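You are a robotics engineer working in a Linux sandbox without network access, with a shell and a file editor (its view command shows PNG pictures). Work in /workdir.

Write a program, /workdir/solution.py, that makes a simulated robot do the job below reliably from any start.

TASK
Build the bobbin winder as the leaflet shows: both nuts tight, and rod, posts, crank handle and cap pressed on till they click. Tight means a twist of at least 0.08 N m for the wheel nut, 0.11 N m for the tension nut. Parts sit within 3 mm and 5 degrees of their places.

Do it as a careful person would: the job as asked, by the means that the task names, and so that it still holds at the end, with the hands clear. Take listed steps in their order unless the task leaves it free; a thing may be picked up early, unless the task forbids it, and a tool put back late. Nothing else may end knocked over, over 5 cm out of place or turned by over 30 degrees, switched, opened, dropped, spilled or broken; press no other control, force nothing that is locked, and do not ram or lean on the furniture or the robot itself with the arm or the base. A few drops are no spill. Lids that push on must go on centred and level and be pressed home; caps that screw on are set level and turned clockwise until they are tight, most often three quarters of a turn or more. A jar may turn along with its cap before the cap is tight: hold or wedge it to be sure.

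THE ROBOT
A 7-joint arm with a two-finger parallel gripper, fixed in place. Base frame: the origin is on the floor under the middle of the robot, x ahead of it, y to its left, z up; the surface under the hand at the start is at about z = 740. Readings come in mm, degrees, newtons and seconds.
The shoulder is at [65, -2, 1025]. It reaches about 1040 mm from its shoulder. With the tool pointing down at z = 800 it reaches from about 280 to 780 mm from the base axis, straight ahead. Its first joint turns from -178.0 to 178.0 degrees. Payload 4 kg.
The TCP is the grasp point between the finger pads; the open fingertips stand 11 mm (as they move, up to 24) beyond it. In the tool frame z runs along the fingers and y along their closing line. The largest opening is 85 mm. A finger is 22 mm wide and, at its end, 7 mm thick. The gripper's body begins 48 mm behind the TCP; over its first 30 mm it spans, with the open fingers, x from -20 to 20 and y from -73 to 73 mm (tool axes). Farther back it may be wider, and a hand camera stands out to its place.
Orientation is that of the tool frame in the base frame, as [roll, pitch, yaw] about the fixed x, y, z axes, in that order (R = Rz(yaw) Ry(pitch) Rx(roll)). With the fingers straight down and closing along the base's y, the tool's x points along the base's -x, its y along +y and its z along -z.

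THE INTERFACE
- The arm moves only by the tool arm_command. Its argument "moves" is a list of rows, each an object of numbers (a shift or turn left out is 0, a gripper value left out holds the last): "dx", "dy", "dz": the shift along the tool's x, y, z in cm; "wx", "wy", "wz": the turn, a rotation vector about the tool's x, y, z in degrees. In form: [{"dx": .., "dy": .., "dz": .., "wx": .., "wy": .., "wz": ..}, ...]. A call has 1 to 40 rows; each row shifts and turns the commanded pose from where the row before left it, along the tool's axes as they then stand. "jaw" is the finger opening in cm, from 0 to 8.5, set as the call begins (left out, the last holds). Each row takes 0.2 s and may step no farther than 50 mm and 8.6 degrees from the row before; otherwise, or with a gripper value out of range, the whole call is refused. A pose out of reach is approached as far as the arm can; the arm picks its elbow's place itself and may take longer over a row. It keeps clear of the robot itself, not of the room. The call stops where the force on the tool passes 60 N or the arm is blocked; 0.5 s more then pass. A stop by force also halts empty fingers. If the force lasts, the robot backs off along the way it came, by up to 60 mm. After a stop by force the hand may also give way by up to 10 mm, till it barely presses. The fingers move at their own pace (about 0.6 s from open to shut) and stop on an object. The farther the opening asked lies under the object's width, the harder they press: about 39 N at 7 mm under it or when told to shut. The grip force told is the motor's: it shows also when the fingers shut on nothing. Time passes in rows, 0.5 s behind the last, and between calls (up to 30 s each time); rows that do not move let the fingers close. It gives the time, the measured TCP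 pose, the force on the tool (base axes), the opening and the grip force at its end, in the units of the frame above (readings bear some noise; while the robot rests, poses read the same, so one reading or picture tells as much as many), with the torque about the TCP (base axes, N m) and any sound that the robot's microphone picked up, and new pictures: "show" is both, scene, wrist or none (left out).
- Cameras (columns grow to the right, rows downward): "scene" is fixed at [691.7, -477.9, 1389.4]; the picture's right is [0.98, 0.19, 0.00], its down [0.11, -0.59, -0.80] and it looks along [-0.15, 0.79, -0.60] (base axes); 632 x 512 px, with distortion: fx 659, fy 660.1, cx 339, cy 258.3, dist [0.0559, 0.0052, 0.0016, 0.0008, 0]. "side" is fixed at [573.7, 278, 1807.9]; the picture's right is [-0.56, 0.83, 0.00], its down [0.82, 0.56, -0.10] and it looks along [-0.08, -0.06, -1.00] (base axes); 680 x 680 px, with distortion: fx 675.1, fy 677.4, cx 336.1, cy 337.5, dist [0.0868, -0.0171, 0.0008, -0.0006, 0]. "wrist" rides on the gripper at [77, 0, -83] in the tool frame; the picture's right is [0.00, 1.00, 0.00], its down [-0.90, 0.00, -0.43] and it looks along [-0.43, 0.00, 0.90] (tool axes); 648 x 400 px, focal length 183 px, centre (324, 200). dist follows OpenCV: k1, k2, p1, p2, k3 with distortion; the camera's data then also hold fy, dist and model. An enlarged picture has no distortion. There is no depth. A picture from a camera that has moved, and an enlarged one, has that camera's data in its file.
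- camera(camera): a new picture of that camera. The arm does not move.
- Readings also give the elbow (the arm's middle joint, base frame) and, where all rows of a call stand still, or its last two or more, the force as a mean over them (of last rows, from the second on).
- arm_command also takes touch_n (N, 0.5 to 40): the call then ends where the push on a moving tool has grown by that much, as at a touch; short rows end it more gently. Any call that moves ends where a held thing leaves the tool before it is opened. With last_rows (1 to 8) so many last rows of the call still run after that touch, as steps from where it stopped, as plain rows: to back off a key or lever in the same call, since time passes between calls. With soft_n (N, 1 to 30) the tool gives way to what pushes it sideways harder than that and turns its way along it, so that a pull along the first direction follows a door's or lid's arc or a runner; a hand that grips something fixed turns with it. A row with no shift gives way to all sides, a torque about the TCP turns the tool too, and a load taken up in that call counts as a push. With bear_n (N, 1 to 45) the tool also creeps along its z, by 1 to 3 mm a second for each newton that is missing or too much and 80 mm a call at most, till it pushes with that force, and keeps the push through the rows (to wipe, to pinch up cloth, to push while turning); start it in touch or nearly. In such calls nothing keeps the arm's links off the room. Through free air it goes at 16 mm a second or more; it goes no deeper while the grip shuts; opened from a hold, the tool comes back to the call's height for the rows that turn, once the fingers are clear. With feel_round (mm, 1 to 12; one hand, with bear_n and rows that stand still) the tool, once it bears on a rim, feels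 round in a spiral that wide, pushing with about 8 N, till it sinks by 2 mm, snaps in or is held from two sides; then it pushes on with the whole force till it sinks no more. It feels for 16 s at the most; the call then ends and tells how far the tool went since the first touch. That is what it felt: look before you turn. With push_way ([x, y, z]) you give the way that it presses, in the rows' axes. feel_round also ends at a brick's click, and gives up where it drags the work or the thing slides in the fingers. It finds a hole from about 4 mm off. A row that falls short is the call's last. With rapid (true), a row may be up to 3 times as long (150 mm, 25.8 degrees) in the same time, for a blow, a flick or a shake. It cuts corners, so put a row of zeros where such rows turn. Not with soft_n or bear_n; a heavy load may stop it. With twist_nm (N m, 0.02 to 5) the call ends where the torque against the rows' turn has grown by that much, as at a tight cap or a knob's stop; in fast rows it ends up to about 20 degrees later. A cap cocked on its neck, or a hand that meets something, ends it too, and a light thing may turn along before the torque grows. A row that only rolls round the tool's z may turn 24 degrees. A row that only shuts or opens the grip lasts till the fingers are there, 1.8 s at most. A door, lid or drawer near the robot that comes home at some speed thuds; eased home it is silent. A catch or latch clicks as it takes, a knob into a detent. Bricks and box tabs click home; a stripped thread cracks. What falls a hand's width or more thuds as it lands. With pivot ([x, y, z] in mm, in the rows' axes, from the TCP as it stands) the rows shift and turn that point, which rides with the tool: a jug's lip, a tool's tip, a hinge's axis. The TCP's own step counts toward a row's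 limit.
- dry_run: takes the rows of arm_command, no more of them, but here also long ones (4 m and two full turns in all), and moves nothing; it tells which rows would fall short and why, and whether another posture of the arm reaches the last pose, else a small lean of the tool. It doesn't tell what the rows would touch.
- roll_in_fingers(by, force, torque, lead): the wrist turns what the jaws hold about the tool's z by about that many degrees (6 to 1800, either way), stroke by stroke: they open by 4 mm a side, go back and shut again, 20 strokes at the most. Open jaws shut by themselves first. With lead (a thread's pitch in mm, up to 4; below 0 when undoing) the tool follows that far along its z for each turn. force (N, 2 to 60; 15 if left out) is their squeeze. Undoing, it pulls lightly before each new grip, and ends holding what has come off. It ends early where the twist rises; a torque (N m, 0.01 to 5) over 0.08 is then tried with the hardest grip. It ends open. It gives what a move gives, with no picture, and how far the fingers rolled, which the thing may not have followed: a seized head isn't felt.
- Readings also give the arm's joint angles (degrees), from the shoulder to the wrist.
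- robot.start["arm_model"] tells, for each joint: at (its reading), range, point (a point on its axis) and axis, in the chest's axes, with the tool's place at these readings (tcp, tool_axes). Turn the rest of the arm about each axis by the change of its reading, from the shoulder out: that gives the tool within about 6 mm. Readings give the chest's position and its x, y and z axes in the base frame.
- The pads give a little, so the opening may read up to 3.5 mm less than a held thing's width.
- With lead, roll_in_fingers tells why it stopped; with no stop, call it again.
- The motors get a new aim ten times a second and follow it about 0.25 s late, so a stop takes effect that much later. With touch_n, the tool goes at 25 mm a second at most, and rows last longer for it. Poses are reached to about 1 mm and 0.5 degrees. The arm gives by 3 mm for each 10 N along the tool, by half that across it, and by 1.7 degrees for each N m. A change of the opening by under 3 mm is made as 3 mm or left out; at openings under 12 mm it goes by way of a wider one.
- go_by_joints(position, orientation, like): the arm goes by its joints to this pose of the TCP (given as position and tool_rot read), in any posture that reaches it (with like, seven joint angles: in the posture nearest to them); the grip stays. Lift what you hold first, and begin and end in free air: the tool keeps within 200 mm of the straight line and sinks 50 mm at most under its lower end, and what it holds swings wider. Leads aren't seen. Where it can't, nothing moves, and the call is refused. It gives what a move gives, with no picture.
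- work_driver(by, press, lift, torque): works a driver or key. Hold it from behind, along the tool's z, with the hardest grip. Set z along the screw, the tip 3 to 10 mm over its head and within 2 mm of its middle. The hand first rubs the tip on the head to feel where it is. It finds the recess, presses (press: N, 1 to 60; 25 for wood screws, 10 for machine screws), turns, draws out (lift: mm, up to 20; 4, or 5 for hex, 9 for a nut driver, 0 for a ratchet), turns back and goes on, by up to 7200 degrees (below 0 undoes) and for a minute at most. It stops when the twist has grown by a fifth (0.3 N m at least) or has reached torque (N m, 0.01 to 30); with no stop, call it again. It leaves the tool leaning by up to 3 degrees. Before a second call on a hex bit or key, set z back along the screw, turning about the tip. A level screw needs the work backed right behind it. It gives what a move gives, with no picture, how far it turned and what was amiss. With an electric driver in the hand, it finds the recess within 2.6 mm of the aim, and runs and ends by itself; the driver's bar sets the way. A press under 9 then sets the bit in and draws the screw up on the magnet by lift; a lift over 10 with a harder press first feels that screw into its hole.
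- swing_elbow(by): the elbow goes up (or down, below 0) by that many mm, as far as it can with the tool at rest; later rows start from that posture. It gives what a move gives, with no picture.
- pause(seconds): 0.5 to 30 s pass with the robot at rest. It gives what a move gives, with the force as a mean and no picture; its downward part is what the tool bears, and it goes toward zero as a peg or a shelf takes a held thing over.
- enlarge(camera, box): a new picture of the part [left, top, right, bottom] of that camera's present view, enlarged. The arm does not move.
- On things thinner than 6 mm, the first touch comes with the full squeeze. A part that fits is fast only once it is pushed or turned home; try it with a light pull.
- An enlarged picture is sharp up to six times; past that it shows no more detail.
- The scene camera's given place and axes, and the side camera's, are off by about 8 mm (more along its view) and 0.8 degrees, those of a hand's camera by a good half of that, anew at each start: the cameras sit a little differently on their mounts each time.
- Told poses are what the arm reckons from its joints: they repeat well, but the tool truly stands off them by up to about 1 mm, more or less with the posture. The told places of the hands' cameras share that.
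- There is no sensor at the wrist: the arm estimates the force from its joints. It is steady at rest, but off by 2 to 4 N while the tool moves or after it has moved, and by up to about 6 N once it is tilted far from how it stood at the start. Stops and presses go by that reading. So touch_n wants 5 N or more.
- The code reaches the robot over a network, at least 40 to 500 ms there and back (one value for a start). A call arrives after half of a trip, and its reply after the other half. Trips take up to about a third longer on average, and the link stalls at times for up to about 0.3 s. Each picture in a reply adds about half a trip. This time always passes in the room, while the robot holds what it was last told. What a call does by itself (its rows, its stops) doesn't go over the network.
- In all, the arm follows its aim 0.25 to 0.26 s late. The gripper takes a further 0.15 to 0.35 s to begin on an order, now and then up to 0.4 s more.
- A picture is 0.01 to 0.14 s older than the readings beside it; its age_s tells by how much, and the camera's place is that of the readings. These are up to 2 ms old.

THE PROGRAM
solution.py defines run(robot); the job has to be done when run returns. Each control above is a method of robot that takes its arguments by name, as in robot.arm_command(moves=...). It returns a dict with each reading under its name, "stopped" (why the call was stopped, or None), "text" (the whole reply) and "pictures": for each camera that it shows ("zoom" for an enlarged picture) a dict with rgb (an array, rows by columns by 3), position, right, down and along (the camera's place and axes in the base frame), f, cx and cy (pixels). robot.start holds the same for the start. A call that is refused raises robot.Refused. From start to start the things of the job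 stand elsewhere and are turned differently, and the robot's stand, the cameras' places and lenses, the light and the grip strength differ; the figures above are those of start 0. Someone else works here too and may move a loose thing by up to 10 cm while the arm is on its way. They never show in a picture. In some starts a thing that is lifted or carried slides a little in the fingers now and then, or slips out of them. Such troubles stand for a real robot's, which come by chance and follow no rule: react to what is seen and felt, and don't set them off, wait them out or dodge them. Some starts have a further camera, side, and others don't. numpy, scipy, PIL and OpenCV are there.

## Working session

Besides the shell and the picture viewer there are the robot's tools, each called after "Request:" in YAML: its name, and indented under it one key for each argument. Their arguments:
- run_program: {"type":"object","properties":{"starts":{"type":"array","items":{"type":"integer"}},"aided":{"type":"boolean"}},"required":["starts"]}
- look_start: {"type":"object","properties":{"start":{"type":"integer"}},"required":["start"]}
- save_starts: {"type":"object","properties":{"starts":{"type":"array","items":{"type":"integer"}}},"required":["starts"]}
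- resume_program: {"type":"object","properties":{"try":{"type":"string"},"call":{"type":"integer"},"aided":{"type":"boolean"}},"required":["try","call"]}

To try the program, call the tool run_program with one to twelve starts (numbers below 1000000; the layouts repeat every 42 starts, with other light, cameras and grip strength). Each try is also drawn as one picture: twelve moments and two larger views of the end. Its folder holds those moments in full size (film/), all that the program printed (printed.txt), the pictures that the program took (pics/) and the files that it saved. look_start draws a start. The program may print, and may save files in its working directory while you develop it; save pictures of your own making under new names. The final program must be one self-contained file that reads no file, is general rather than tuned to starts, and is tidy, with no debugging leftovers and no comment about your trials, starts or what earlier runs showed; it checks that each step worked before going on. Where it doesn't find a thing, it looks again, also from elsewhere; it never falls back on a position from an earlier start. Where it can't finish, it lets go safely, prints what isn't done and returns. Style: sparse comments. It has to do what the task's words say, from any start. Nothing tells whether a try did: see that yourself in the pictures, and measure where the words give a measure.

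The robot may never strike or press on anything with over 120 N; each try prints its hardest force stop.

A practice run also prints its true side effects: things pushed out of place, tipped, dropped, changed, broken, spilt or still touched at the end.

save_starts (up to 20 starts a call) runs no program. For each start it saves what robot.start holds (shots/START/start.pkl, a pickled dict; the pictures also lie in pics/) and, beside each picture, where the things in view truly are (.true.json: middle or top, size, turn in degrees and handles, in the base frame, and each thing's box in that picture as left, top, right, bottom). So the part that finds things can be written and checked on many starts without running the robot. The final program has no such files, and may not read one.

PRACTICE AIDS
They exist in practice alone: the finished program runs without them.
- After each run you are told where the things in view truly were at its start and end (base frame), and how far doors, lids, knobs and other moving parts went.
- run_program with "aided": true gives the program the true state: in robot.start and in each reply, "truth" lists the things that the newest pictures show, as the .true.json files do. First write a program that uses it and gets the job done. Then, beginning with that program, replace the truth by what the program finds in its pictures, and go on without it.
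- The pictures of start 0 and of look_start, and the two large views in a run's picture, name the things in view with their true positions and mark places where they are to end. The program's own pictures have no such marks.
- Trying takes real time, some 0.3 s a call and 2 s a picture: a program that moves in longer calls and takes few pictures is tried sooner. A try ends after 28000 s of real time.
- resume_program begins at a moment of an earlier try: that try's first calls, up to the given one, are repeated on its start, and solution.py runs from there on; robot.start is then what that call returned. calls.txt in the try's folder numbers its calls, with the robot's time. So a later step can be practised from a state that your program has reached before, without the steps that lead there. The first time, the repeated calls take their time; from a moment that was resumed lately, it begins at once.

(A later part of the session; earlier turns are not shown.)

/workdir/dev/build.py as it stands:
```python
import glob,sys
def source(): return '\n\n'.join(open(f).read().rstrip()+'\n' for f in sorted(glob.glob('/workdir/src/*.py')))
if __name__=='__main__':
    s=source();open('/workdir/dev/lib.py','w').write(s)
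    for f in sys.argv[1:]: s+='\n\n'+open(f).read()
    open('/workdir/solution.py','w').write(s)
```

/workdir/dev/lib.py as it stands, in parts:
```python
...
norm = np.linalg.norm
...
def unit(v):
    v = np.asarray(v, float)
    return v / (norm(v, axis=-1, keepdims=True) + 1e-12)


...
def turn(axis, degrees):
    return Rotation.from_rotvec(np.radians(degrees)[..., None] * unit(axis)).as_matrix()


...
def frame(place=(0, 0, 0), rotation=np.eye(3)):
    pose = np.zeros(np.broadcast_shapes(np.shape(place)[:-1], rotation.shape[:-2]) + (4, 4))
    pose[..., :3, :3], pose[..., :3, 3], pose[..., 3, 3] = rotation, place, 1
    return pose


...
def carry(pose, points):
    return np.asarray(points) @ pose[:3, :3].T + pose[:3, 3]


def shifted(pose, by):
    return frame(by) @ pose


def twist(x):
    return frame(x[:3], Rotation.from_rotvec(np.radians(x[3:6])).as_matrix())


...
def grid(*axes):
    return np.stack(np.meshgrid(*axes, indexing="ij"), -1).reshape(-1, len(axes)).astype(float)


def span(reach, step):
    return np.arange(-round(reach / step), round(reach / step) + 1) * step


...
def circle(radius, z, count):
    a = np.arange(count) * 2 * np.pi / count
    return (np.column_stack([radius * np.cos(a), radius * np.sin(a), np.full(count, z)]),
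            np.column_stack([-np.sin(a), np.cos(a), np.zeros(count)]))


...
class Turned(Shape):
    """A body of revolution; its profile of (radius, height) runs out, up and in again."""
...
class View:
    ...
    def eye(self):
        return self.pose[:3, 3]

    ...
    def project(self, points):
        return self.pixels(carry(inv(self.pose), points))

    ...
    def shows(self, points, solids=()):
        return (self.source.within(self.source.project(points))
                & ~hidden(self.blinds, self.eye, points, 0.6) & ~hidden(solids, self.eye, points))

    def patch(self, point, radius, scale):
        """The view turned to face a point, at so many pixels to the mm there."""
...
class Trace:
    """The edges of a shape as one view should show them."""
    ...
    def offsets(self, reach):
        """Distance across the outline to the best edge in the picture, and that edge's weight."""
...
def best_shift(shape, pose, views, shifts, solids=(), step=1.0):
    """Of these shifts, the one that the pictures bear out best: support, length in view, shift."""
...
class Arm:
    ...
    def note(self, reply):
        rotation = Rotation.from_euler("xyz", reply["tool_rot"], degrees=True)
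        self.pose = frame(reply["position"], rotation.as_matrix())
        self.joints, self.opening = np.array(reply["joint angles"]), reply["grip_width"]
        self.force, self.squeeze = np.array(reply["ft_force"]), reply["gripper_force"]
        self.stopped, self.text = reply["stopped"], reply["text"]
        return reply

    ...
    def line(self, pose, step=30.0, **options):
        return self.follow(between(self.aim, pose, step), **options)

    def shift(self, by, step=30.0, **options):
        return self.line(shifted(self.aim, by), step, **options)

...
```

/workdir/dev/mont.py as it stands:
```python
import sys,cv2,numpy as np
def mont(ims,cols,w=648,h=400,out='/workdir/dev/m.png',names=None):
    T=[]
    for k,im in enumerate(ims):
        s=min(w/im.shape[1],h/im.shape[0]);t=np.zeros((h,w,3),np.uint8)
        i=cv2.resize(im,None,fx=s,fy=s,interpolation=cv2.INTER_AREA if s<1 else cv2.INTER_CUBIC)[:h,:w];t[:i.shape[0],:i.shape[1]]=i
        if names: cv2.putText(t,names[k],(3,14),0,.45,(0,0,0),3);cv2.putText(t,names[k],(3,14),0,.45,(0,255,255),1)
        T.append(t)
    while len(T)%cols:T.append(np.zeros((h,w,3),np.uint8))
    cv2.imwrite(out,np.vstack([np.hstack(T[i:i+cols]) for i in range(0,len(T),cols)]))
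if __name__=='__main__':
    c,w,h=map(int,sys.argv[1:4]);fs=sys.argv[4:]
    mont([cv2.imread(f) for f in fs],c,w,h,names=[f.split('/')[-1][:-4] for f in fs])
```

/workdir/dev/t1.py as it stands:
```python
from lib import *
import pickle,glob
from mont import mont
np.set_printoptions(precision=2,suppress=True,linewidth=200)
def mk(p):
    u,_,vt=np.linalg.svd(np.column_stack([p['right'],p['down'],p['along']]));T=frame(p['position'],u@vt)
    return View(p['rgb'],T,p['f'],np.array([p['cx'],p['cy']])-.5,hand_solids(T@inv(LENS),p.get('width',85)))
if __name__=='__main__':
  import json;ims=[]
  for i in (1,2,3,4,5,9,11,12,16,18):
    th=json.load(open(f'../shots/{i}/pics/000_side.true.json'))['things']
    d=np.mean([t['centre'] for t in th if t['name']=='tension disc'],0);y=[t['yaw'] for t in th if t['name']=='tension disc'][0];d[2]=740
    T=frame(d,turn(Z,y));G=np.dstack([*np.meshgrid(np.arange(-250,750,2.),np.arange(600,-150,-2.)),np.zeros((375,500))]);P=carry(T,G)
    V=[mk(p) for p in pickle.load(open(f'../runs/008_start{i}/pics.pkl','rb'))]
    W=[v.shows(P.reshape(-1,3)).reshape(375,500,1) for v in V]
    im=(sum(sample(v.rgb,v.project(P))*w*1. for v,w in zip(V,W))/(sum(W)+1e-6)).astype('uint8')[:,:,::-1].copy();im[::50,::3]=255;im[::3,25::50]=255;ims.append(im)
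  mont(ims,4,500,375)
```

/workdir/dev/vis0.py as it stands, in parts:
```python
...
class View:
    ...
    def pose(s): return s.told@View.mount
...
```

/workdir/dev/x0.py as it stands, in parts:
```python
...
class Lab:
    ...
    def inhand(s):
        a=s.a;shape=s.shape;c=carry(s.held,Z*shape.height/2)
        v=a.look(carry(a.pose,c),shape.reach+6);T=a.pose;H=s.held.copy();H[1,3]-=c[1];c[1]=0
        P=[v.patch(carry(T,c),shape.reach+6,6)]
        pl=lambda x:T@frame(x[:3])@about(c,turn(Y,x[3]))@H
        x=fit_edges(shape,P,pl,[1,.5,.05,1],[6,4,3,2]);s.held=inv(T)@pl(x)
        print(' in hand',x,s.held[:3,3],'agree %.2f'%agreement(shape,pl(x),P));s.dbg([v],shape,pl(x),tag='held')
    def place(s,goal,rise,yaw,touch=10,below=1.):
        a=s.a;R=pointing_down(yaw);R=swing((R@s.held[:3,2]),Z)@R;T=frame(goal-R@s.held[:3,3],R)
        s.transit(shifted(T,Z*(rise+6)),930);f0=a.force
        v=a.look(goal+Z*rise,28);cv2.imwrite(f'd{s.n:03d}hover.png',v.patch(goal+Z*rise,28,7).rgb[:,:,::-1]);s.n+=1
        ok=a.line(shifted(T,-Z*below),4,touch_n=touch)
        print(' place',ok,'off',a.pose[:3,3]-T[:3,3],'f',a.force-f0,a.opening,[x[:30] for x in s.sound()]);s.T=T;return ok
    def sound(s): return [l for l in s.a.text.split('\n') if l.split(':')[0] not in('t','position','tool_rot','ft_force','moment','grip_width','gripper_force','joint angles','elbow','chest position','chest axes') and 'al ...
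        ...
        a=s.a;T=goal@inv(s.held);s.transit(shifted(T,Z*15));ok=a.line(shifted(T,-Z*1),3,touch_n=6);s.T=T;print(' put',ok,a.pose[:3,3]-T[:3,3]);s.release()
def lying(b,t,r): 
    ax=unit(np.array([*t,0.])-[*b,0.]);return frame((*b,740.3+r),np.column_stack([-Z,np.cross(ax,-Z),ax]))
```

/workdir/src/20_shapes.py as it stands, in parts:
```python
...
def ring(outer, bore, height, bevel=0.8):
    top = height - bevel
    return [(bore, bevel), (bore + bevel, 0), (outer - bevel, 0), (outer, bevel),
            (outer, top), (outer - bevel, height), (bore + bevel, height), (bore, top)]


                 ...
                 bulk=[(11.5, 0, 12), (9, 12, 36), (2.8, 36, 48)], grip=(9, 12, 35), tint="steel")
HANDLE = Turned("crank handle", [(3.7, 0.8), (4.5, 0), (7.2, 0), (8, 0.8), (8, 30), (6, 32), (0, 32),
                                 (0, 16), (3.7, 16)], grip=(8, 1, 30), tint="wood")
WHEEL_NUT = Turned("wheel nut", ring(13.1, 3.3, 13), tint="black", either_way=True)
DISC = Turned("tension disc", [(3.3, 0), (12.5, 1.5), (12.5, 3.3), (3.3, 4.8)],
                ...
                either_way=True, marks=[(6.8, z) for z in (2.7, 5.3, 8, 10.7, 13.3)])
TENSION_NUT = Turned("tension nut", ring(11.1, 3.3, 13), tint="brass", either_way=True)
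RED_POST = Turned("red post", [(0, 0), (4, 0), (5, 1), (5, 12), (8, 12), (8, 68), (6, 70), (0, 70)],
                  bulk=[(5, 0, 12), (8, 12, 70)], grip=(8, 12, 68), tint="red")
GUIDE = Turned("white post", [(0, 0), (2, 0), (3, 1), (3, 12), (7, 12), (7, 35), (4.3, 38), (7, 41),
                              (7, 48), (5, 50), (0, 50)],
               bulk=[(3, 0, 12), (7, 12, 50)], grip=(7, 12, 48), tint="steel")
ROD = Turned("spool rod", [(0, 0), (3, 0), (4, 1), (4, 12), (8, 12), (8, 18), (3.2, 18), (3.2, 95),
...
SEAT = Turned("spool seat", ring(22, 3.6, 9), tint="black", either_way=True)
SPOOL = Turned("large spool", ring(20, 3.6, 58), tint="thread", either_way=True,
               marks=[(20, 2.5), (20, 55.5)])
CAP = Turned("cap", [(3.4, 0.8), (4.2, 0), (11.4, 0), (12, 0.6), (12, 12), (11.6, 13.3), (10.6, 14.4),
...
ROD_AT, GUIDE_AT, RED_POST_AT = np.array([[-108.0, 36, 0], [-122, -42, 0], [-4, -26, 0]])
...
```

View /workdir/dev/m.png

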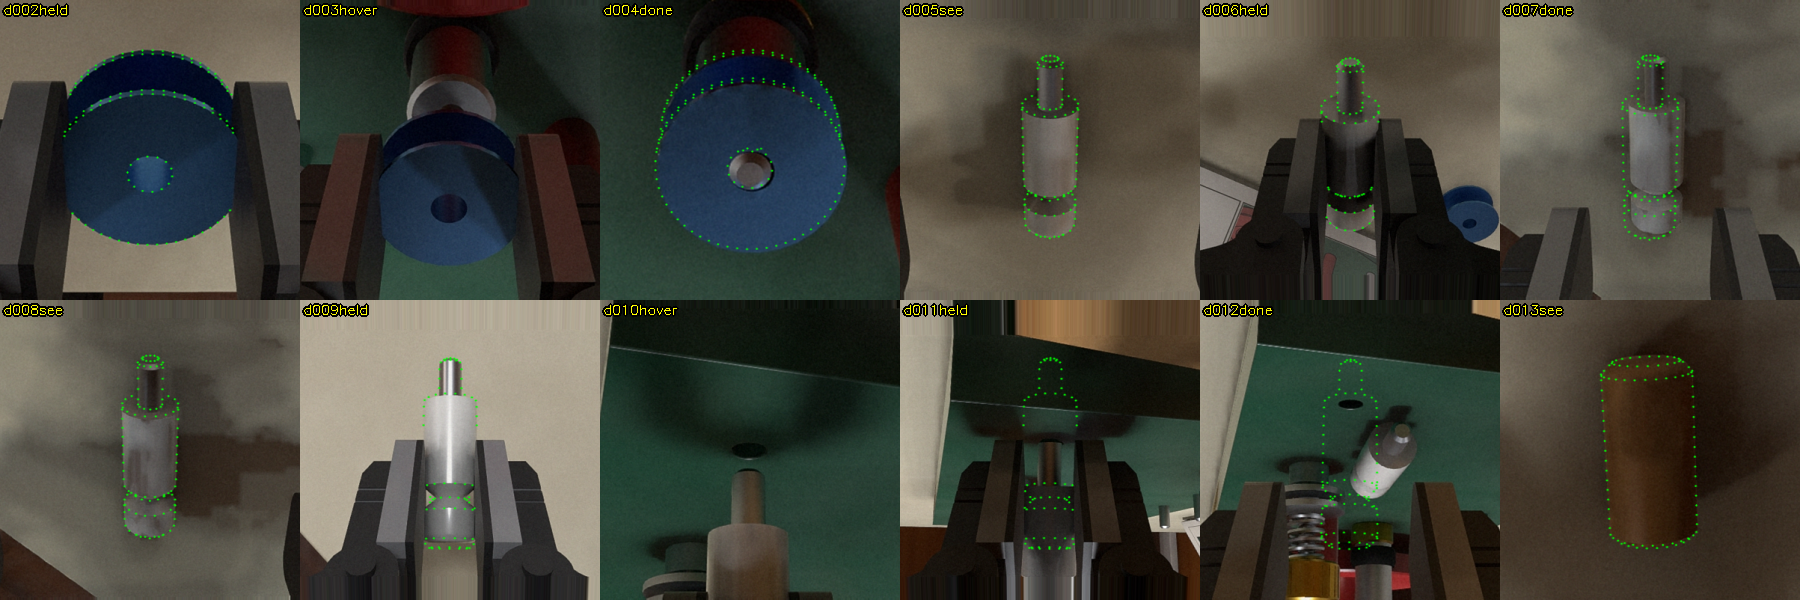

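```bash
cd /workdir
cat dev/meas2.py | head -60; cat runs/018_start0/pics/370_zoom.json; ls runs/018_start0/pics | head -5
```

```text
from meas import *
P=pickle.load(open('/workdir/runs/006_start0/pics.pkl','rb'))
View.mount,TB=pickle.load(open('/workdir/dev/cal0.pkl','rb'))
AV=[View(p) for p in P]
def vis(v,c): 
    C=carry(inv(v.pose),c);return v.inside(v.project(c),15) and C[1]/C[2]<.14
def tri(obs):
    A=np.zeros((3,3));b=np.zeros(3)
    for i,u in obs:
        v=AV[i];d=unit(v.pose[:3,:3]@[*((np.array(u)-v.c)/v.f),1]);M=np.eye(3)-np.outer(d,d);A+=M;b+=M@v.pose[:3,3]
    return np.linalg.solve(A,b)
def hit(i,u,z):
    v=AV[i];d=v.pose[:3,:3]@[*((np.array(u)-v.c)/v.f),1];return v.pose[:3,3]+d*(z-v.pose[2,3])/d[2]
if __name__=='__main__':
  for n,c,r in (('axle',(92,8,48),2.2),('sp',(30,8,28),3.5),('b1',(-50,46,11),2),('b2',(-8,50,11),2),('tens',(-62,-42,48),2.2)):
    cw=carry(TB,c);V=[v for v in AV[:60] if v.f>450 and vis(v,cw)][:12]
    print(n,'nominal',peaks(*rzmap(V,frame([cw[0],cw[1],TB[2,3]]),9,-1,c[2]+5),9))
    x,offs=centre(V,cw,r,2);print(n,len(V),carry(inv(TB),x[:3]),x[3]);print('   ',peaks(*rzmap(V,frame([x[0],x[1],TB[2,3]]),9,-1,c[2]+5,offs),9))
  f=lambda i,x,y:(i,((x%200)*2+124,(y%200)*2))
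  red=tri([f(130,1070,1265),f(131,1302,1360),f(132,1539,1330),f(133,1719,1281)]);print(red)
  rod=tri([f(135,42,1474),f(136,321,1573),f(137,552,1520),f(138,665,1566),f(139,906,1464)]);print(rod)
  pin=tri([f(70,1041,109),f(71,1348,130),f(72,1529,63),f(73,1669,48),f(74,1926,150)]);print(pin,np.linalg.norm(pin[:2]-[675.93,40.85]))
  for n,c,r,V,z0 in (('red',red,6,AV[130:135],756),('rod',rod,2.2,AV[135:140],756),('pin',pin,2.5,AV[70:75],740)):
    V=[v for v in V if vis(v,c)]
    x,offs=centre(V,c,r,2);print(n,x);print('   ',peaks(*rzmap(V,frame([x[0],x[1],z0]),10,-1,c[2]-z0+5,offs),9))
  print('guide',[hit(122,(u-648,v-800),747.3) for u,v in((828,893),(898,897),(1034,903),(1050,904),(1066,905),(1116,907))])
  print('handle',hit(110,f(110,1104,834)[1],748),hit(110,f(110,1096,942)[1],748))
  mont([v.rgb[:,:,::-1] for v in AV[60:65]+AV[128:129]],3)
359_wrist.json
359_wrist.png
360_wrist.json
360_wrist.png
373_zoom.jsoncat: runs/018_start0/pics/370_zoom.json: No such file or directory
```

```bash
cd /workdir/dev && ls ../runs/018_start0/pics | tr '\n' ' '; cat > prof.py <<'EOF'
from t1 import *
def refine(make,p0,obs,prior=1.5,its=(5,4,3,2,2,2),scale=6):
    """obs: list of [pose, views]; fits shape parameters, a shift+yaw per pose and a shift per view"""
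    p=np.array(p0,float);sh=make(p)
    obs=[[T,[v.patch(carry(T,Z*sh.height/2),sh.reach+5,scale) for v in V]] for T,V in obs]
    nv=sum(len(V) for T,V in obs);n=len(p)+6*len(obs)+2*nv
    pri=np.r_[np.full(len(p),prior),np.tile([1,1,1,.3,.3,1],len(obs)),np.full(2*nv,.15)]
    for reach in its:
        sh=make(p);J=[];E=[];W=[];k=0;shs=[make(p+d) for d in .002*np.eye(len(p))]
        for i,(T,V) in enumerate(obs):
            for v in V:
                t=Trace(sh,T,v,step=.7);j=np.zeros((len(t.points),n));k+=1
                if len(t.points)<5: continue
                r=norm(t.points[:,:2],axis=1);rz=np.c_[r,t.points[:,2]]
                pr=lambda s:np.vstack([s.profile]);A=pr(sh);B=np.roll(A,-1,0)
                u=np.clip(((rz[:,None]-A)*(B-A)).sum(2)/(((B-A)**2).sum(1)+1e-9),0,1);seg=norm(A+u[...,None]*(B-A)-rz[:,None],axis=2).argmin(1);u=u[np.arange(len(seg)),seg][:,None]
                for m,s2 in enumerate(shs):
                    D=(pr(s2)-A)/.002;d=D[seg]*(1-u)+np.roll(D,-1,0)[seg]*u
                    q=t.points+.01*np.c_[t.points[:,:2]/r[:,None]*d[:,:1],d[:,1]];j[:,m]=((v.project(carry(T,q))-t.pixels)*t.across).sum(1)/.01
                for m,d in enumerate(.01*np.eye(6)):
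                    T2=frame(T[:3,3]+d[:3],twist(d)[:3,:3]@T[:3,:3]);j[:,len(p)+6*i+m]=((v.project(carry(T2,t.points))-t.pixels)*t.across).sum(1)/.01
                j[:,len(p)+6*len(obs)+2*k-2:][:,:2]=-t.across*scale
                e,w=t.offsets(reach);J.append(j);E.append(e);W.append(w)
        J,E,W=np.vstack(J),np.concatenate(E),np.concatenate(W);x=np.zeros(n)
        for s in (.7,.5,.4,.4): w=W/(1+((E-J@x)/(s*reach))**2)**2;x=np.linalg.solve(J.T*w@J+np.diag(1/pri**2),J.T*w@E)
        p+=x[:len(p)];k=0
        for i,o in enumerate(obs):
            d=x[len(p)+6*i:][:6];o[0]=frame(o[0][:3,3]+d[:3],twist(d)[:3,:3]@o[0][:3,:3])
            for v in o[1]: v.pose=v.pose@frame((*x[len(p)+6*len(obs)+2*k:][:2],0));k+=1
    return p,obs
def draw(sh,T,v,step=1.5,k=1):
    im=cv2.resize(v.rgb[:,:,::-1],None,fx=k,fy=k,interpolation=cv2.INTER_CUBIC);im=np.clip(im*(200/np.percentile(im,97)),0,255).astype('uint8')
    for u in Trace(sh,T,v,step=step).pixels: cv2.circle(im,tuple(int(round(((x+.5)*k-.5)*16)) for x in u),10,(0,255,0),-1,cv2.LINE_AA,4)
    return im
if __name__=='__main__':
    M,TB=pickle.load(open('cal0.pkl','rb'));P=pickle.load(open('../runs/006_start0/pics.pkl','rb'));AV=[mk(p) for p in P]
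    for v in AV: v.pose=v.pose@M
    print([(i,P[i]['tag']) for i in range(65,140,5)])
    exec(open('x0.py').read().split('def lying')[1].join(['def lying','']))
    g=lambda p:Turned('g',[(0,p[0]),(p[1]-.5,p[0]),(p[1],p[0]+.5),(p[1],12),(p[2],12),(p[2],p[3]),(p[4],(p[3]+p[5])/2),(p[2],p[5]),(p[2],p[6]),(p[7],p[8]),(0,p[8])])
    p,o=refine(g,[1.5,3,7,35,4.3,41,48,5,50],[[lying((578,347.4),(590,395),7),AV[120:125]]],its=(8,6,5,4,3,3,2,2));print(p,o[0][0][:3,3])
    ims=[draw(g(p),o[0][0],v,2.5) for v in o[0][1]]
    h=lambda p:Turned('g',[(p[0],p[1]),(p[0]+p[1],0),(p[2]-p[3],0),(p[2],p[3]),(p[2],p[4]),(p[5],p[6]),(0,p[6]),(0,16),(p[0],16)])
    p,o=refine(h,[3.7,.8,8,.8,30,6,32],[[lying((831,18.1),(855,38.5),8),AV[110:115]]],its=(8,6,5,4,3,3,2,2));print(p,o[0][0][:3,3])
    ims+=[draw(h(p),o[0][0],v,2.5) for v in o[0][1]]
    mont(ims,5,380,380)
EOF
python3 prof.py
```

```text
359_wrist.json 359_wrist.png 360_wrist.json 360_wrist.png 373_zoom.json 373_zoom.png 378_zoom.json 378_zoom.png 380_zoom.json 380_zoom.png 385_zoom.json 385_zoom.png 388_zoom.json 388_zoom.png 392_zoom.json 392_zoom.png 395_zoom.json 395_zoom.png 397_zoom.json 397_zoom.png 402_zoom.json 402_zoom.png 407_zoom.json 407_zoom.png 410_zoom.json 410_zoom.png 412_zoom.json 412_zoom.png 418_zoom.json 418_zoom.png 423_zoom.json 423_zoom.png 440_zoom.json 440_zoom.png 443_zoom.json 443_zoom.png 448_zoom.json 448_zoom.png 450_zoom.json 450_zoom.png 451_wrist.json 451_wrist.png [(65, 'collar'), (70, 'wheel'), (75, 'spindle'), (80, 'disc'), (85, 'spring'), (90, 'seat'), (95, 'spool'), (100, 'bobbin'), (105, 'wnut'), (110, 'handle'), (115, 'tnut'), (120, 'guide'), (125, 'cap'), (130, 'red'), (135, 'rod')]
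[ 0.47  2.99  7.03 34.15  3.59 40.09 46.71  3.69 49.5 ] [578.14 347.22 747.41]
[ 3.71  0.72  8.04  1.03 29.64  5.64 32.  ] [831.08  18.4  748.7 ]
```

View /workdir/dev/m.png

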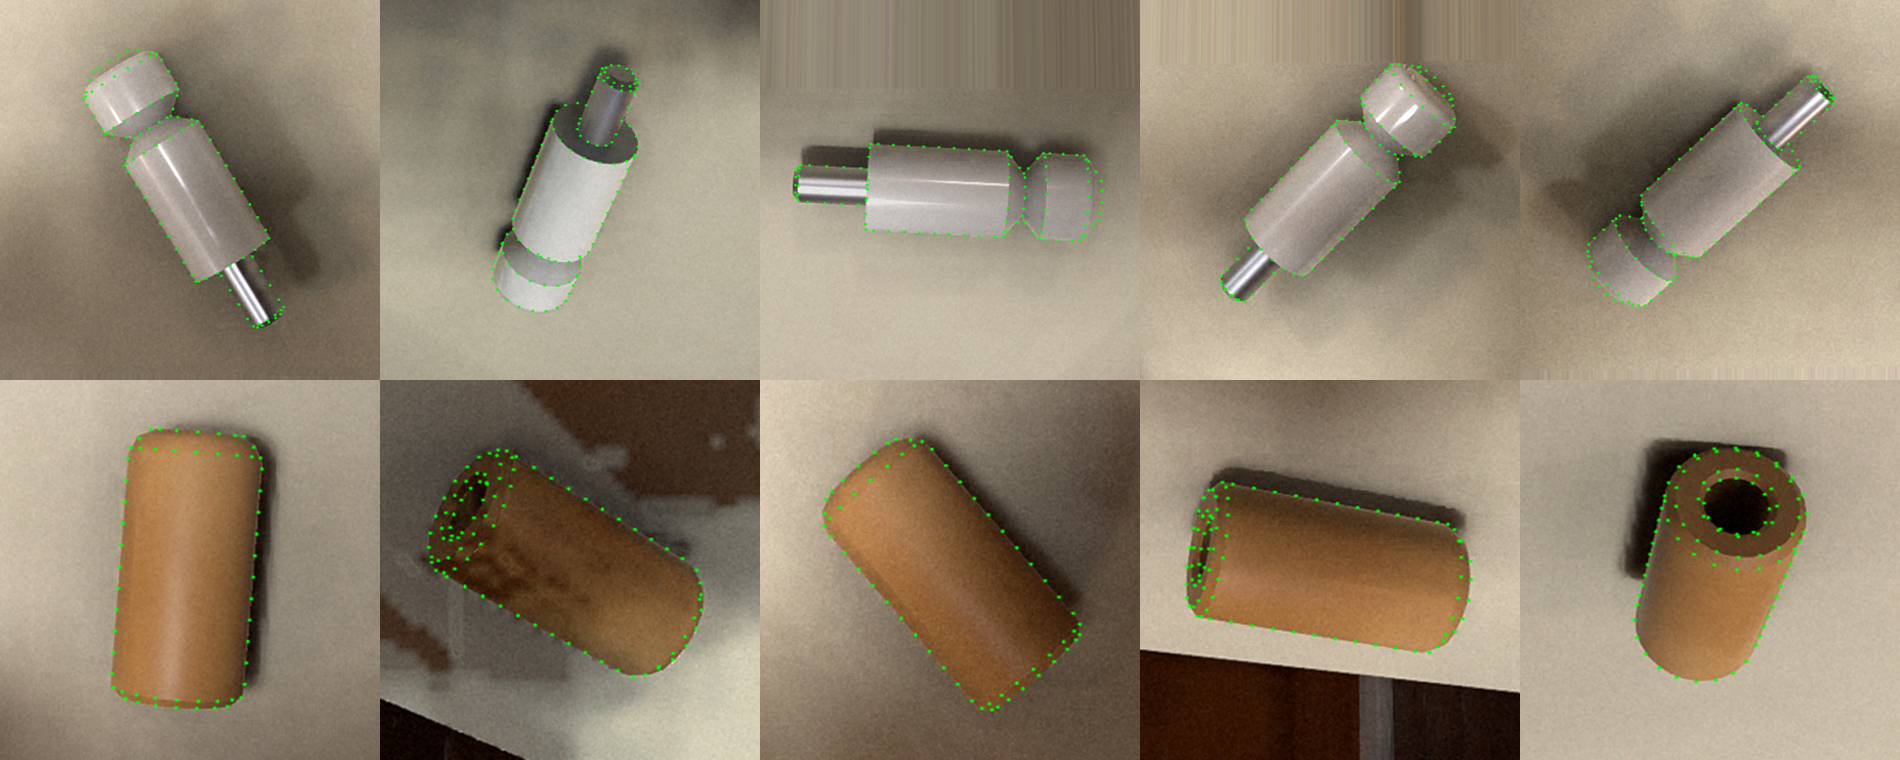

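```bash
cd /workdir/dev && cat > prof2.py <<'EOF'
from prof import *
M,TB=pickle.load(open('cal0.pkl','rb'));P=pickle.load(open('../runs/006_start0/pics.pkl','rb'));AV=[mk(p) for p in P]
for v in AV: v.pose=v.pose@M
R=lambda p:Turned('g',[(p[1],p[4]),(p[1]+p[4],0),(p[0]-p[5],0),(p[0],p[5]),(p[0],p[2]-p[3]),(p[0]-p[3],p[2]),(p[1]+p[4],p[2]),(p[1],p[2]-p[4])])
S=lambda p:Turned('s',[(5.25,0),(9,0),(p[0]-.9,.8),(p[0],p[1]),(p[0],p[2]),(p[0]-.9,p[3]-.8),(p[4],p[3]),(p[4],p[5]-p[6]),(p[4]-p[6],p[5]),(p[7],p[5]),(p[7],p[8]-p[9]),(p[7]-p[9],p[8]),(0,p[8]),(0,24),(5.25,24)])
W=lambda p:Turned('w',[(p[0],0),(49,0),(p[1],1),(p[1],p[2]-p[3]),(p[1]-p[3],p[2]),(p[4],p[2]),(p[5],p[6]),(p[7],p[6]),(p[7],p[8]-p[9]),(p[7]-p[9],p[8]),(p[0],p[8])])
B=lambda p:Turned('b',[(p[0],0),(p[1],0),(p[1],p[2]),(p[3],p[2]),(p[3],p[4]-p[2]),(p[1],p[4]-p[2]),(p[1],p[4]),(p[0],p[4])])
D=lambda p:Turned('d',[(p[0],0),(p[1],p[2]),(p[1],p[3]),(p[0],p[4])])
C=lambda p:Turned('c',[(3.4,.8),(4.2,0),(p[0]-.6,0),(p[0],.6),(p[0],p[1]),(11.6,p[2]),(10.6,p[3]),(9,p[4]),(0,16),(0,11),(3.4,11)])
RP=lambda p:Turned('r',[(0,12),(p[0],12),(p[0],p[1]),(p[2],p[3]),(0,p[3])])
RD=lambda p:Turned('r',[(0,12),(p[0],12),(p[0],p[1]-p[5]),(p[0]-p[5],p[1]),(p[2],p[1]),(p[2],p[3]-p[4]),(p[2]-p[4],p[3]),(0,p[3])])
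ims=[]
for n,i,mkp,p0,xyz in (('collar',65,R,[10.5,5.3,10,.8,.8,.8],(432,618.6,740.4)),('seat',90,R,[22,3.6,9,.8,.8,.8],(815,108.7,740.3)),('spool',95,R,[20,3.6,58,.8,.8,.8],(464.5,104.5,740.3)),('wnut',105,R,[13.1,3.3,13,.8,.8,.8],(220.7,513.8,740.3)),('tnut',115,R,[11.1,3.3,13,.8,.8,.8],(166.3,379,740.3)),
  ('spindle',75,S,[11.5,3,9,12,9,36,1,2.8,48,1],(672,332.3,740.4)),('wheel',70,W,[5.25,50,12,1,27,24,6.4,14.1,26,1],(676,40.8,740.4)),('bobbin',100,B,[3,12.7,1,4.5,11],(400.3,223.1,740.3)),('disc',80,D,[3.3,12.5,1.5,3.3,4.8],(250,371,764.3)),('cap',125,C,[12,12,13.3,14.4,15],(193.5,409.4,756.3)),('red',130,RP,[8,68,6,70],(454.6,494,744.3)),('rod',135,RD,[8,18,3.2,96,1,.5],(372.5,575.8,744.3))):
    sh=mkp(p0);T=frame(xyz);V=[v for v in AV[i:i+5] if v.shows(carry(T,[Z*sh.height/2]))[0]]
    if not V: print(n,'none');continue
    sup,l,d=best_shift(sh,T,[v.patch(carry(T,Z*sh.height/2),sh.reach+5,4) for v in V],grid(span(2,.25),span(2,.25),[0]))
    p,o=refine(mkp,p0,[[shifted(T,d),V]],prior=.7);print(n,len(V),'%.2f'%(sup/l),p,o[0][0][:3,3])
    ims+=[draw(mkp(p),o[0][0],v,3) for v in o[0][1][-1:]]
mont(ims,6,320,320)
EOF
python3 prof2.py
```

```text
collar none
seat 5 0.62 [21.96  3.68 10.79  0.77  0.75  2.48] [815.25 108.46 738.78]
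spool 5 0.44 [20.13  3.67 57.27  0.83  0.88  1.22] [464.67 104.63 740.25]
wnut 5 0.61 [13.01  3.33 12.89  0.79  0.8   0.69] [220.54 514.13 740.55]
tnut 5 0.61 [10.97  3.33 13.03  0.74  0.79  0.81] [166.4  378.95 740.34]
spindle 5 0.56 [11.2   5.43 10.34 12.36  9.02 37.31  1.03  2.83 49.31  1.06] [671.95 332.4  739.55]
wheel 5 0.56 [ 5.3  50.24 12.14  0.91 27.07 24.24  6.32 14.17 26.32  1.02] [676.29  40.98 739.53]
bobbin 5 0.69 [ 2.99 12.72  1.07  4.71 10.98] [400.5  223.14 740.23]
disc 2 0.64 [ 3.26 12.52  0.98  3.03  4.57] [249.11 370.65 764.8 ]
cap 5 0.02 [12.12 10.89 13.55 14.26 15.  ] [191.69 407.29 756.08]
red 5 0.60 [ 7.9  67.83  5.98 69.84] [454.49 494.16 744.87]
rod 5 0.60 [ 8.04 17.82  3.15 95.75  0.98 -0.01] [372.52 575.97 744.86]
```

View /workdir/dev/m.png

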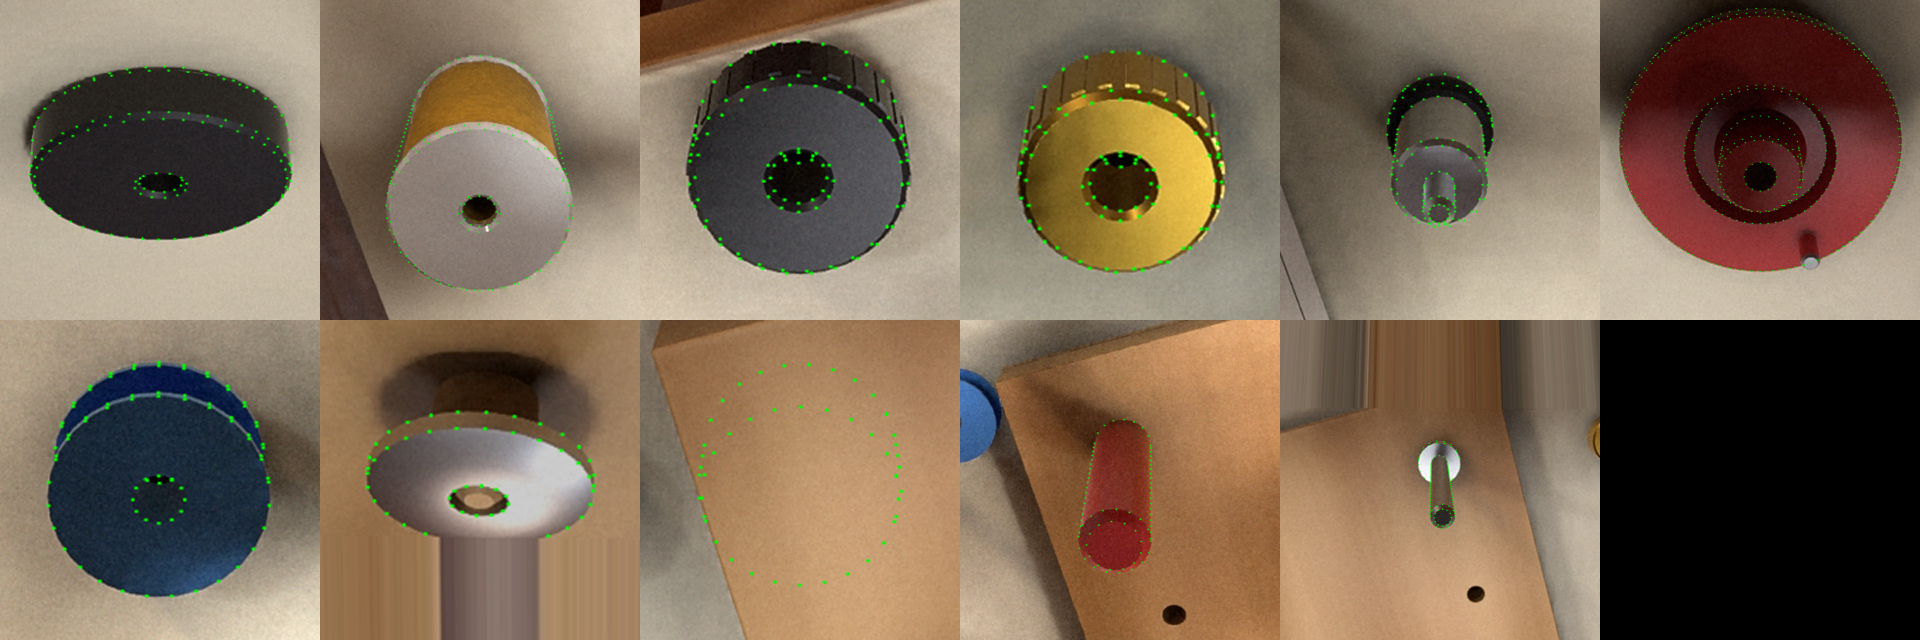

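```bash
cd /workdir && python3 - <<'EOF'
p='src/20_shapes.py';s=open(p).read()
s=s.replace('''[(0, 0), (2, 0), (3, 1), (3, 12), (7, 12), (7, 35), (4.3, 38), (7, 41),
                              (7, 48), (5, 50), (0, 50)],
               bulk=[(3, 0, 12), (7, 12, 50)], grip=(7, 12, 48)''','''[(0, 0), (2.2, 0), (3, 0.8), (3, 12), (7, 12), (7, 34), (3.6, 37), (7, 40),
                              (7, 46.3), (5.2, 48), (0, 48)],
               bulk=[(3, 0, 12), (7, 12, 48)], grip=(7, 12, 34)''')
s=s.replace('ring(13.1, 3.3, 13)','ring(13, 3.3, 13)').replace('ring(11.1, 3.3, 13)','ring(11, 3.3, 13)').replace('(7.2, 0), (8, 0.8), (8, 30), (6, 32)','(7, 0), (8, 1), (8, 29.6), (5.6, 32)')
s=s.replace('''ring(20, 3.6, 58), tint="thread", either_way=True,
               marks=[(20, 2.5), (20, 55.5)])''','''[(3.6, 0.8), (4.4, 0), (19.2, 0), (20, 0.8), (20, 3), (19, 3), (19, 55),
                               (20, 55), (20, 57.2), (19.2, 58), (4.4, 58), (3.6, 57.2)],
               tint="thread", either_way=True)''')
open(p,'w').write(s)
EOF
cat > dev/x1.py <<'EOF'
def run(robot):
    s=Lab(robot);a=s.a;s.shape=GUIDE
    ax=unit([-1,0,-1.]);s.held=frame((20.3,0,47.7),np.column_stack([np.cross(Y,ax),Y,ax]));s.inhand();s.inhand()
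    s.place(carry(s.base,GUIDE_AT-12*Z),12,150,touch=6)
    for off in ((2.5,0),(0,2.5),(-2.5,0),(0,-2.5)):
        a.shift(Z*15);a.line(shifted(s.T,(*off,13.5)));t=a.note(robot.pause(seconds=.5))['t']
        r=a.note(robot.arm_command(moves=[{}]*3,bear_n=8,feel_round=5,push_way=list(a.aim[:3,:3].T@-Z)));a.aim=a.pose
        print(off,r['t']-t,a.pose[:3,3]-s.T[:3,3],a.force,s.sound());s.inhand()
        a.shift(Z*6);print('  up',a.pose[:3,3]-a.aim[:3,3],a.force)
EOF
python3 dev/build.py dev/x0.py dev/x1.py
```

```text
(no output)
```

Request:
resume_program:
  try: "018_start0"
  call: 370
  aided: true

```text
start 0: the program ran to its end; ended at 1016 s after 32 calls; force stops 0; side effects: bw guide is still touched; picture: runs/019_start0/film.png
truly, at the start (base frame, mm): winder base middle [506.0, 265.0, 775.0], turned -44.0 degrees; brass collar middle [433.0, 618.0, 745.0], turned -44.0 degrees; brass collar middle [261.0, 555.0, 745.0], turned -46.0 degrees; drive wheel middle [676.0, 40.0, 753.0], turned 147.0 degrees; tyred spindle middle [672.0, 332.0, 764.0], turned -86.0 degrees; tension disc middle [250.0, 371.0, 766.0], turned -45.0 degrees; tension disc middle [291.0, 330.0, 766.0], turned -45.0 degrees; tension spring middle [480.0, 605.0, 748.0], turned 87.0 degrees; spool seat middle [815.0, 108.0, 744.0], turned 121.0 degrees; large spool middle [465.0, 104.0, 769.0], turned 38.0 degrees; metal bobbin middle [552.0, 455.0, 745.0], turned -151.0 degrees; metal bobbin middle [401.0, 223.0, 745.0], turned 117.0 degrees; metal bobbin middle [501.0, 513.0, 745.0], turned -55.0 degrees; wheel nut middle [221.0, 514.0, 746.0], turned 57.0 degrees; crank handle middle [843.0, 28.0, 748.0], turned 40.0 degrees; tension nut middle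 [167.0, 379.0, 746.0], turned -67.0 degrees
truly, at the end (base frame, mm): winder base middle [506.0, 265.0, 775.0], turned -44.0 degrees; drive wheel middle [577.0, 206.0, 785.0], turned -34.0 degrees; tyred spindle middle [533.0, 250.0, 796.0], turned -58.0 degrees; tension disc middle [432.0, 278.0, 772.0], turned -52.0 degrees; tension disc middle [432.0, 279.0, 777.0], turned -53.0 degrees; tension spring middle [432.0, 278.0, 788.0], turned 65.0 degrees; spool seat middle [454.0, 366.0, 773.0], turned 151.0 degrees; large spool middle [454.0, 366.0, 806.0], turned 70.0 degrees; metal bobbin middle [552.0, 455.0, 745.0], turned -151.0 degrees; metal bobbin middle [533.0, 250.0, 813.0], turned 25.0 degrees; metal bobbin middle [515.0, 524.0, 745.0], turned -55.0 degrees; wheel nut middle [577.0, 206.0, 806.0], turned -41.0 degrees; crank handle middle [843.0, 28.0, 748.0], turned 40.0 degrees; tension nut middle [432.0, 278.0, 802.0], turned -96.0 degrees; spool rod middle [454.0, 366.0, 798.0], turned -159.0 degrees; thread guide middle [373.0, 325.0, 781.0], turned 122.0 degrees
 in hand [-0.57  0.04 -0.    0.65] [19.92  0.04 47.5 ] agree 0.40
 in hand [ 0.01  0.04 -0.    0.22] [20.    0.04 47.43] agree 0.39
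reset elbow
 place False off [ 0.51  0.09 10.84] f [ 1.  -0.1  0.4] 13.6 ['stopped in row 4: the force on']
(2.5, 0) 4.899999999999977 [ 1.21 -0.81  0.74] [1.1 0.5 1.2] ['mean force: [-0.63, 0.42, 7.01]', 'the tool went since the first touch: [-0.8, -0.7, -10.7]', 'stopped in row 3: it sank and bears again, or is held from two sides; the commanded pose is now the measured one']
 in hand [ 0.09  0.04 -0.01  1.18] [20.43  0.04 47.07] agree 0.22
  up [-0.3  0.  -0.3] [ 0.9  0.6 -1. ]
(0, 2.5) 17.200000000000045 [ 2.61 -1.61  8.24] [6.4 3.8 7.5] ['mean force: [0.9, 1.68, 7.83]', 'the tool went since the first touch: [1.9, -4.5, -3.3]']
 in hand [0.25 0.27 0.   0.03] [20.69  0.27 47.06] agree 0.06
  up [-3.5 -1.4 -3.8] [ 1.2  0.5 -0.1]
(-2.5, 0) 17.199999999999932 [-0.39 -5.11 -0.16] [4.1 5.8 7. ] ['mean force: [1.13, 0.95, 8.06]', 'the tool went since the first touch: [4.6, -3.6, -8.4]']
 in hand [ 0.32 -0.53  0.   -0.54] [20.85 -0.53 47.22] agree -0.01
  up [-1.7 -2.5 -3.8] [ 1.8  1.9 -0.3]
(0, -2.5) 15.299999999999955 [-7.99  1.19 -7.86] [0.  0.5 0.8] ['mean force: [0.99, 0.43, 7.95]', 'the tool went since the first touch: [-6.8, 6.7, -7.6]', 'stopped in row 3: it sank and bears again, or is held from two sides; the commanded pose is now the measured one']
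 in hand [ 0.11 -0.31  0.    0.02] [20.96 -0.31 47.22] agree -0.04
  up [-0.1 -0.4  0.2] [-0.3  1.6 -0.5]
```

```bash
cd /workdir && cat > dev/x1.py <<'EOF'
def run(robot):
    s=Lab(robot);a=s.a;s.shape=GUIDE
    ax=unit([-1,0,-1.]);s.held=frame((20.3,0,47.7),np.column_stack([np.cross(Y,ax),Y,ax]));s.inhand();s.inhand()
    s.place(carry(s.base,GUIDE_AT),0,150,touch=6,below=-2)
    u=turn(Z,150)
    for off in [(x,0) for x in (0,-.8,.8,-1.6,1.6,-2.4,2.4,-3.2,3.2)]+[(0,x) for x in (0,-.8,.8,-1.6,1.6,-2.4,2.4)]:
        T=shifted(s.T,u@(*off,0));a.line(shifted(a.aim,Z*(T[2,3]+2-a.aim[2,3])),3);a.line(shifted(T,2*Z));f0=a.force;p0=u.T@(a.pose[:3,3]-s.T[:3,3]);a.line(shifted(T,-4.5*Z),2)
        print(off,p0,u.T@(a.pose[:3,3]-s.T[:3,3]),u.T@(a.force-f0))
        if off[0]>3 or off[1]>2:s.inhand()
EOF
python3 dev/build.py dev/x0.py dev/x1.py
```

```text
(no output)
```

Request:
resume_program:
  try: "018_start0"
  call: 370
  aided: true

```text
start 0: the program ran to its end; ended at 1000 s after 58 calls; force stops 0; side effects: bw guide is still touched; picture: runs/020_start0/film.png
truly, at the start (base frame, mm): winder base middle [506.0, 265.0, 775.0], turned -44.0 degrees; brass collar middle [433.0, 618.0, 745.0], turned -44.0 degrees; brass collar middle [261.0, 555.0, 745.0], turned -46.0 degrees; drive wheel middle [676.0, 40.0, 753.0], turned 147.0 degrees; tyred spindle middle [672.0, 332.0, 764.0], turned -86.0 degrees; tension disc middle [250.0, 371.0, 766.0], turned -45.0 degrees; tension disc middle [291.0, 330.0, 766.0], turned -45.0 degrees; tension spring middle [480.0, 605.0, 748.0], turned 87.0 degrees; spool seat middle [815.0, 108.0, 744.0], turned 121.0 degrees; large spool middle [465.0, 104.0, 769.0], turned 38.0 degrees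; metal bobbin middle [552.0, 455.0, 745.0], turned -151.0 degrees; metal bobbin middle [401.0, 223.0, 745.0], turned 117.0 degrees; metal bobbin middle [501.0, 513.0, 745.0], turned -55.0 degrees; wheel nut middle [221.0, 514.0, 746.0], turned 57.0 degrees; crank handle middle [843.0, 28.0, 748.0], turned 40.0 degrees; tension nut middle [167.0, 379.0, 746.0], turned -67.0 degrees
truly, at the end (base frame, mm): winder base middle [506.0, 265.0, 775.0], turned -44.0 degrees; drive wheel middle [577.0, 206.0, 785.0], turned -34.0 degrees; tyred spindle middle [533.0, 250.0, 796.0], turned -58.0 degrees; tension disc middle [432.0, 278.0, 772.0], turned -52.0 degrees; tension disc middle [432.0, 279.0, 777.0], turned -53.0 degrees; tension spring middle [432.0, 278.0, 788.0], turned 65.0 degrees; spool seat middle [454.0, 366.0, 773.0], turned 151.0 degrees; large spool middle [454.0, 366.0, 806.0], turned 70.0 degrees; metal bobbin middle [552.0, 455.0, 745.0], turned -151.0 degrees; metal bobbin middle [533.0, 250.0, 813.0], turned 25.0 degrees; metal bobbin middle [515.0, 524.0, 745.0], turned -55.0 degrees; wheel nut middle [577.0, 206.0, 806.0], turned -41.0 degrees; crank handle middle [843.0, 28.0, 748.0], turned 40.0 degrees; tension nut middle [432.0, 278.0, 802.0], turned -96.0 degrees; spool rod middle [454.0, 366.0, 798.0], turned -159.0 degrees; thread guide middle [386.0, 320.0, 786.0], turned 134.0 degrees
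 in hand [-0.56  0.03 -0.    0.71] [19.94  0.03 47.49] agree 0.41
 in hand [ 0.01  0.04 -0.    0.2 ] [20.01  0.04 47.42] agree 0.40
reset elbow
 place True off [ 0.22 -0.02  2.65] f [0.6 0.2 0.3] 13.6 []
(0, 0) [-0.25 -0.01  2.65] [-0.25 -0.01 -3.85] [-1.14  0.38  1.5 ]
(-0.8, 0) [-0.98  0.26  2.05] [-0.8   0.14 -4.35] [0.84 0.14 2.  ]
(0.8, 0) [0.85 0.28 1.95] [ 0.59  0.13 -1.15] [-1.38  1.4   7.4 ]
(-1.6, 0) [-1.49  0.54  2.35] [-0.98  0.26 -4.05] [-0.72  0.05 -0.1 ]
(1.6, 0) [ 1.82 -0.2   2.35] [ 1.98  0.12 -0.55] [1.29 0.97 9.8 ]
(-2.4, 0) [-2.11 -0.39  2.75] [-1.3  -0.39 -1.35] [0.41 0.7  6.9 ]
(2.4, 0) [ 3.26 -0.29  2.05] [ 3.04 -0.31 -0.55] [0.42 1.28 8.  ]
(-3.2, 0) [-3.38  0.61  2.65] [-2.91  0.19 -0.75] [0.65 1.07 7.3 ]
(3.2, 0) [ 3.84 -0.3   2.65] [ 3.79 -0.22 -0.45] [1.55 1.12 7.5 ]
 in hand [-0.03 -0.09 -0.    0.15] [20.03 -0.09 47.37] agree 0.38
(0, 0) [ 1.1  -0.15  2.75] [ 0.88 -0.17 -0.35] [0.38 1.95 7.9 ]
(0, -0.8) [ 1.07 -0.29  2.95] [ 0.83 -0.89 -0.25] [0.71 1.57 7.8 ]
(0, 0.8) [1.04 0.96 2.65] [ 1.37  0.58 -0.15] [0.92 1.8  7.3 ]
(0, -1.6) [ 0.59 -1.26  2.95] [ 0.91 -1.42 -0.45] [0.15 0.55 8.4 ]
(0, 1.6) [1.29 1.92 2.85] [ 1.28  1.34 -0.45] [1.16 1.59 7.2 ]
(0, -2.4) [ 1.1  -2.35  2.85] [ 1.19 -2.3  -0.45] [0.97 0.33 8.4 ]
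(0, 2.4) [1.58 2.43 2.85] [ 1.71  2.39 -0.45] [1.47 1.66 7.5 ]
 in hand [-0.05 -0.09 -0.01  0.45] [20.11 -0.09 47.23] agree 0.38
```

```bash
cd /workdir
cd dev && python3 t1.py
```

```text
(no output)
```

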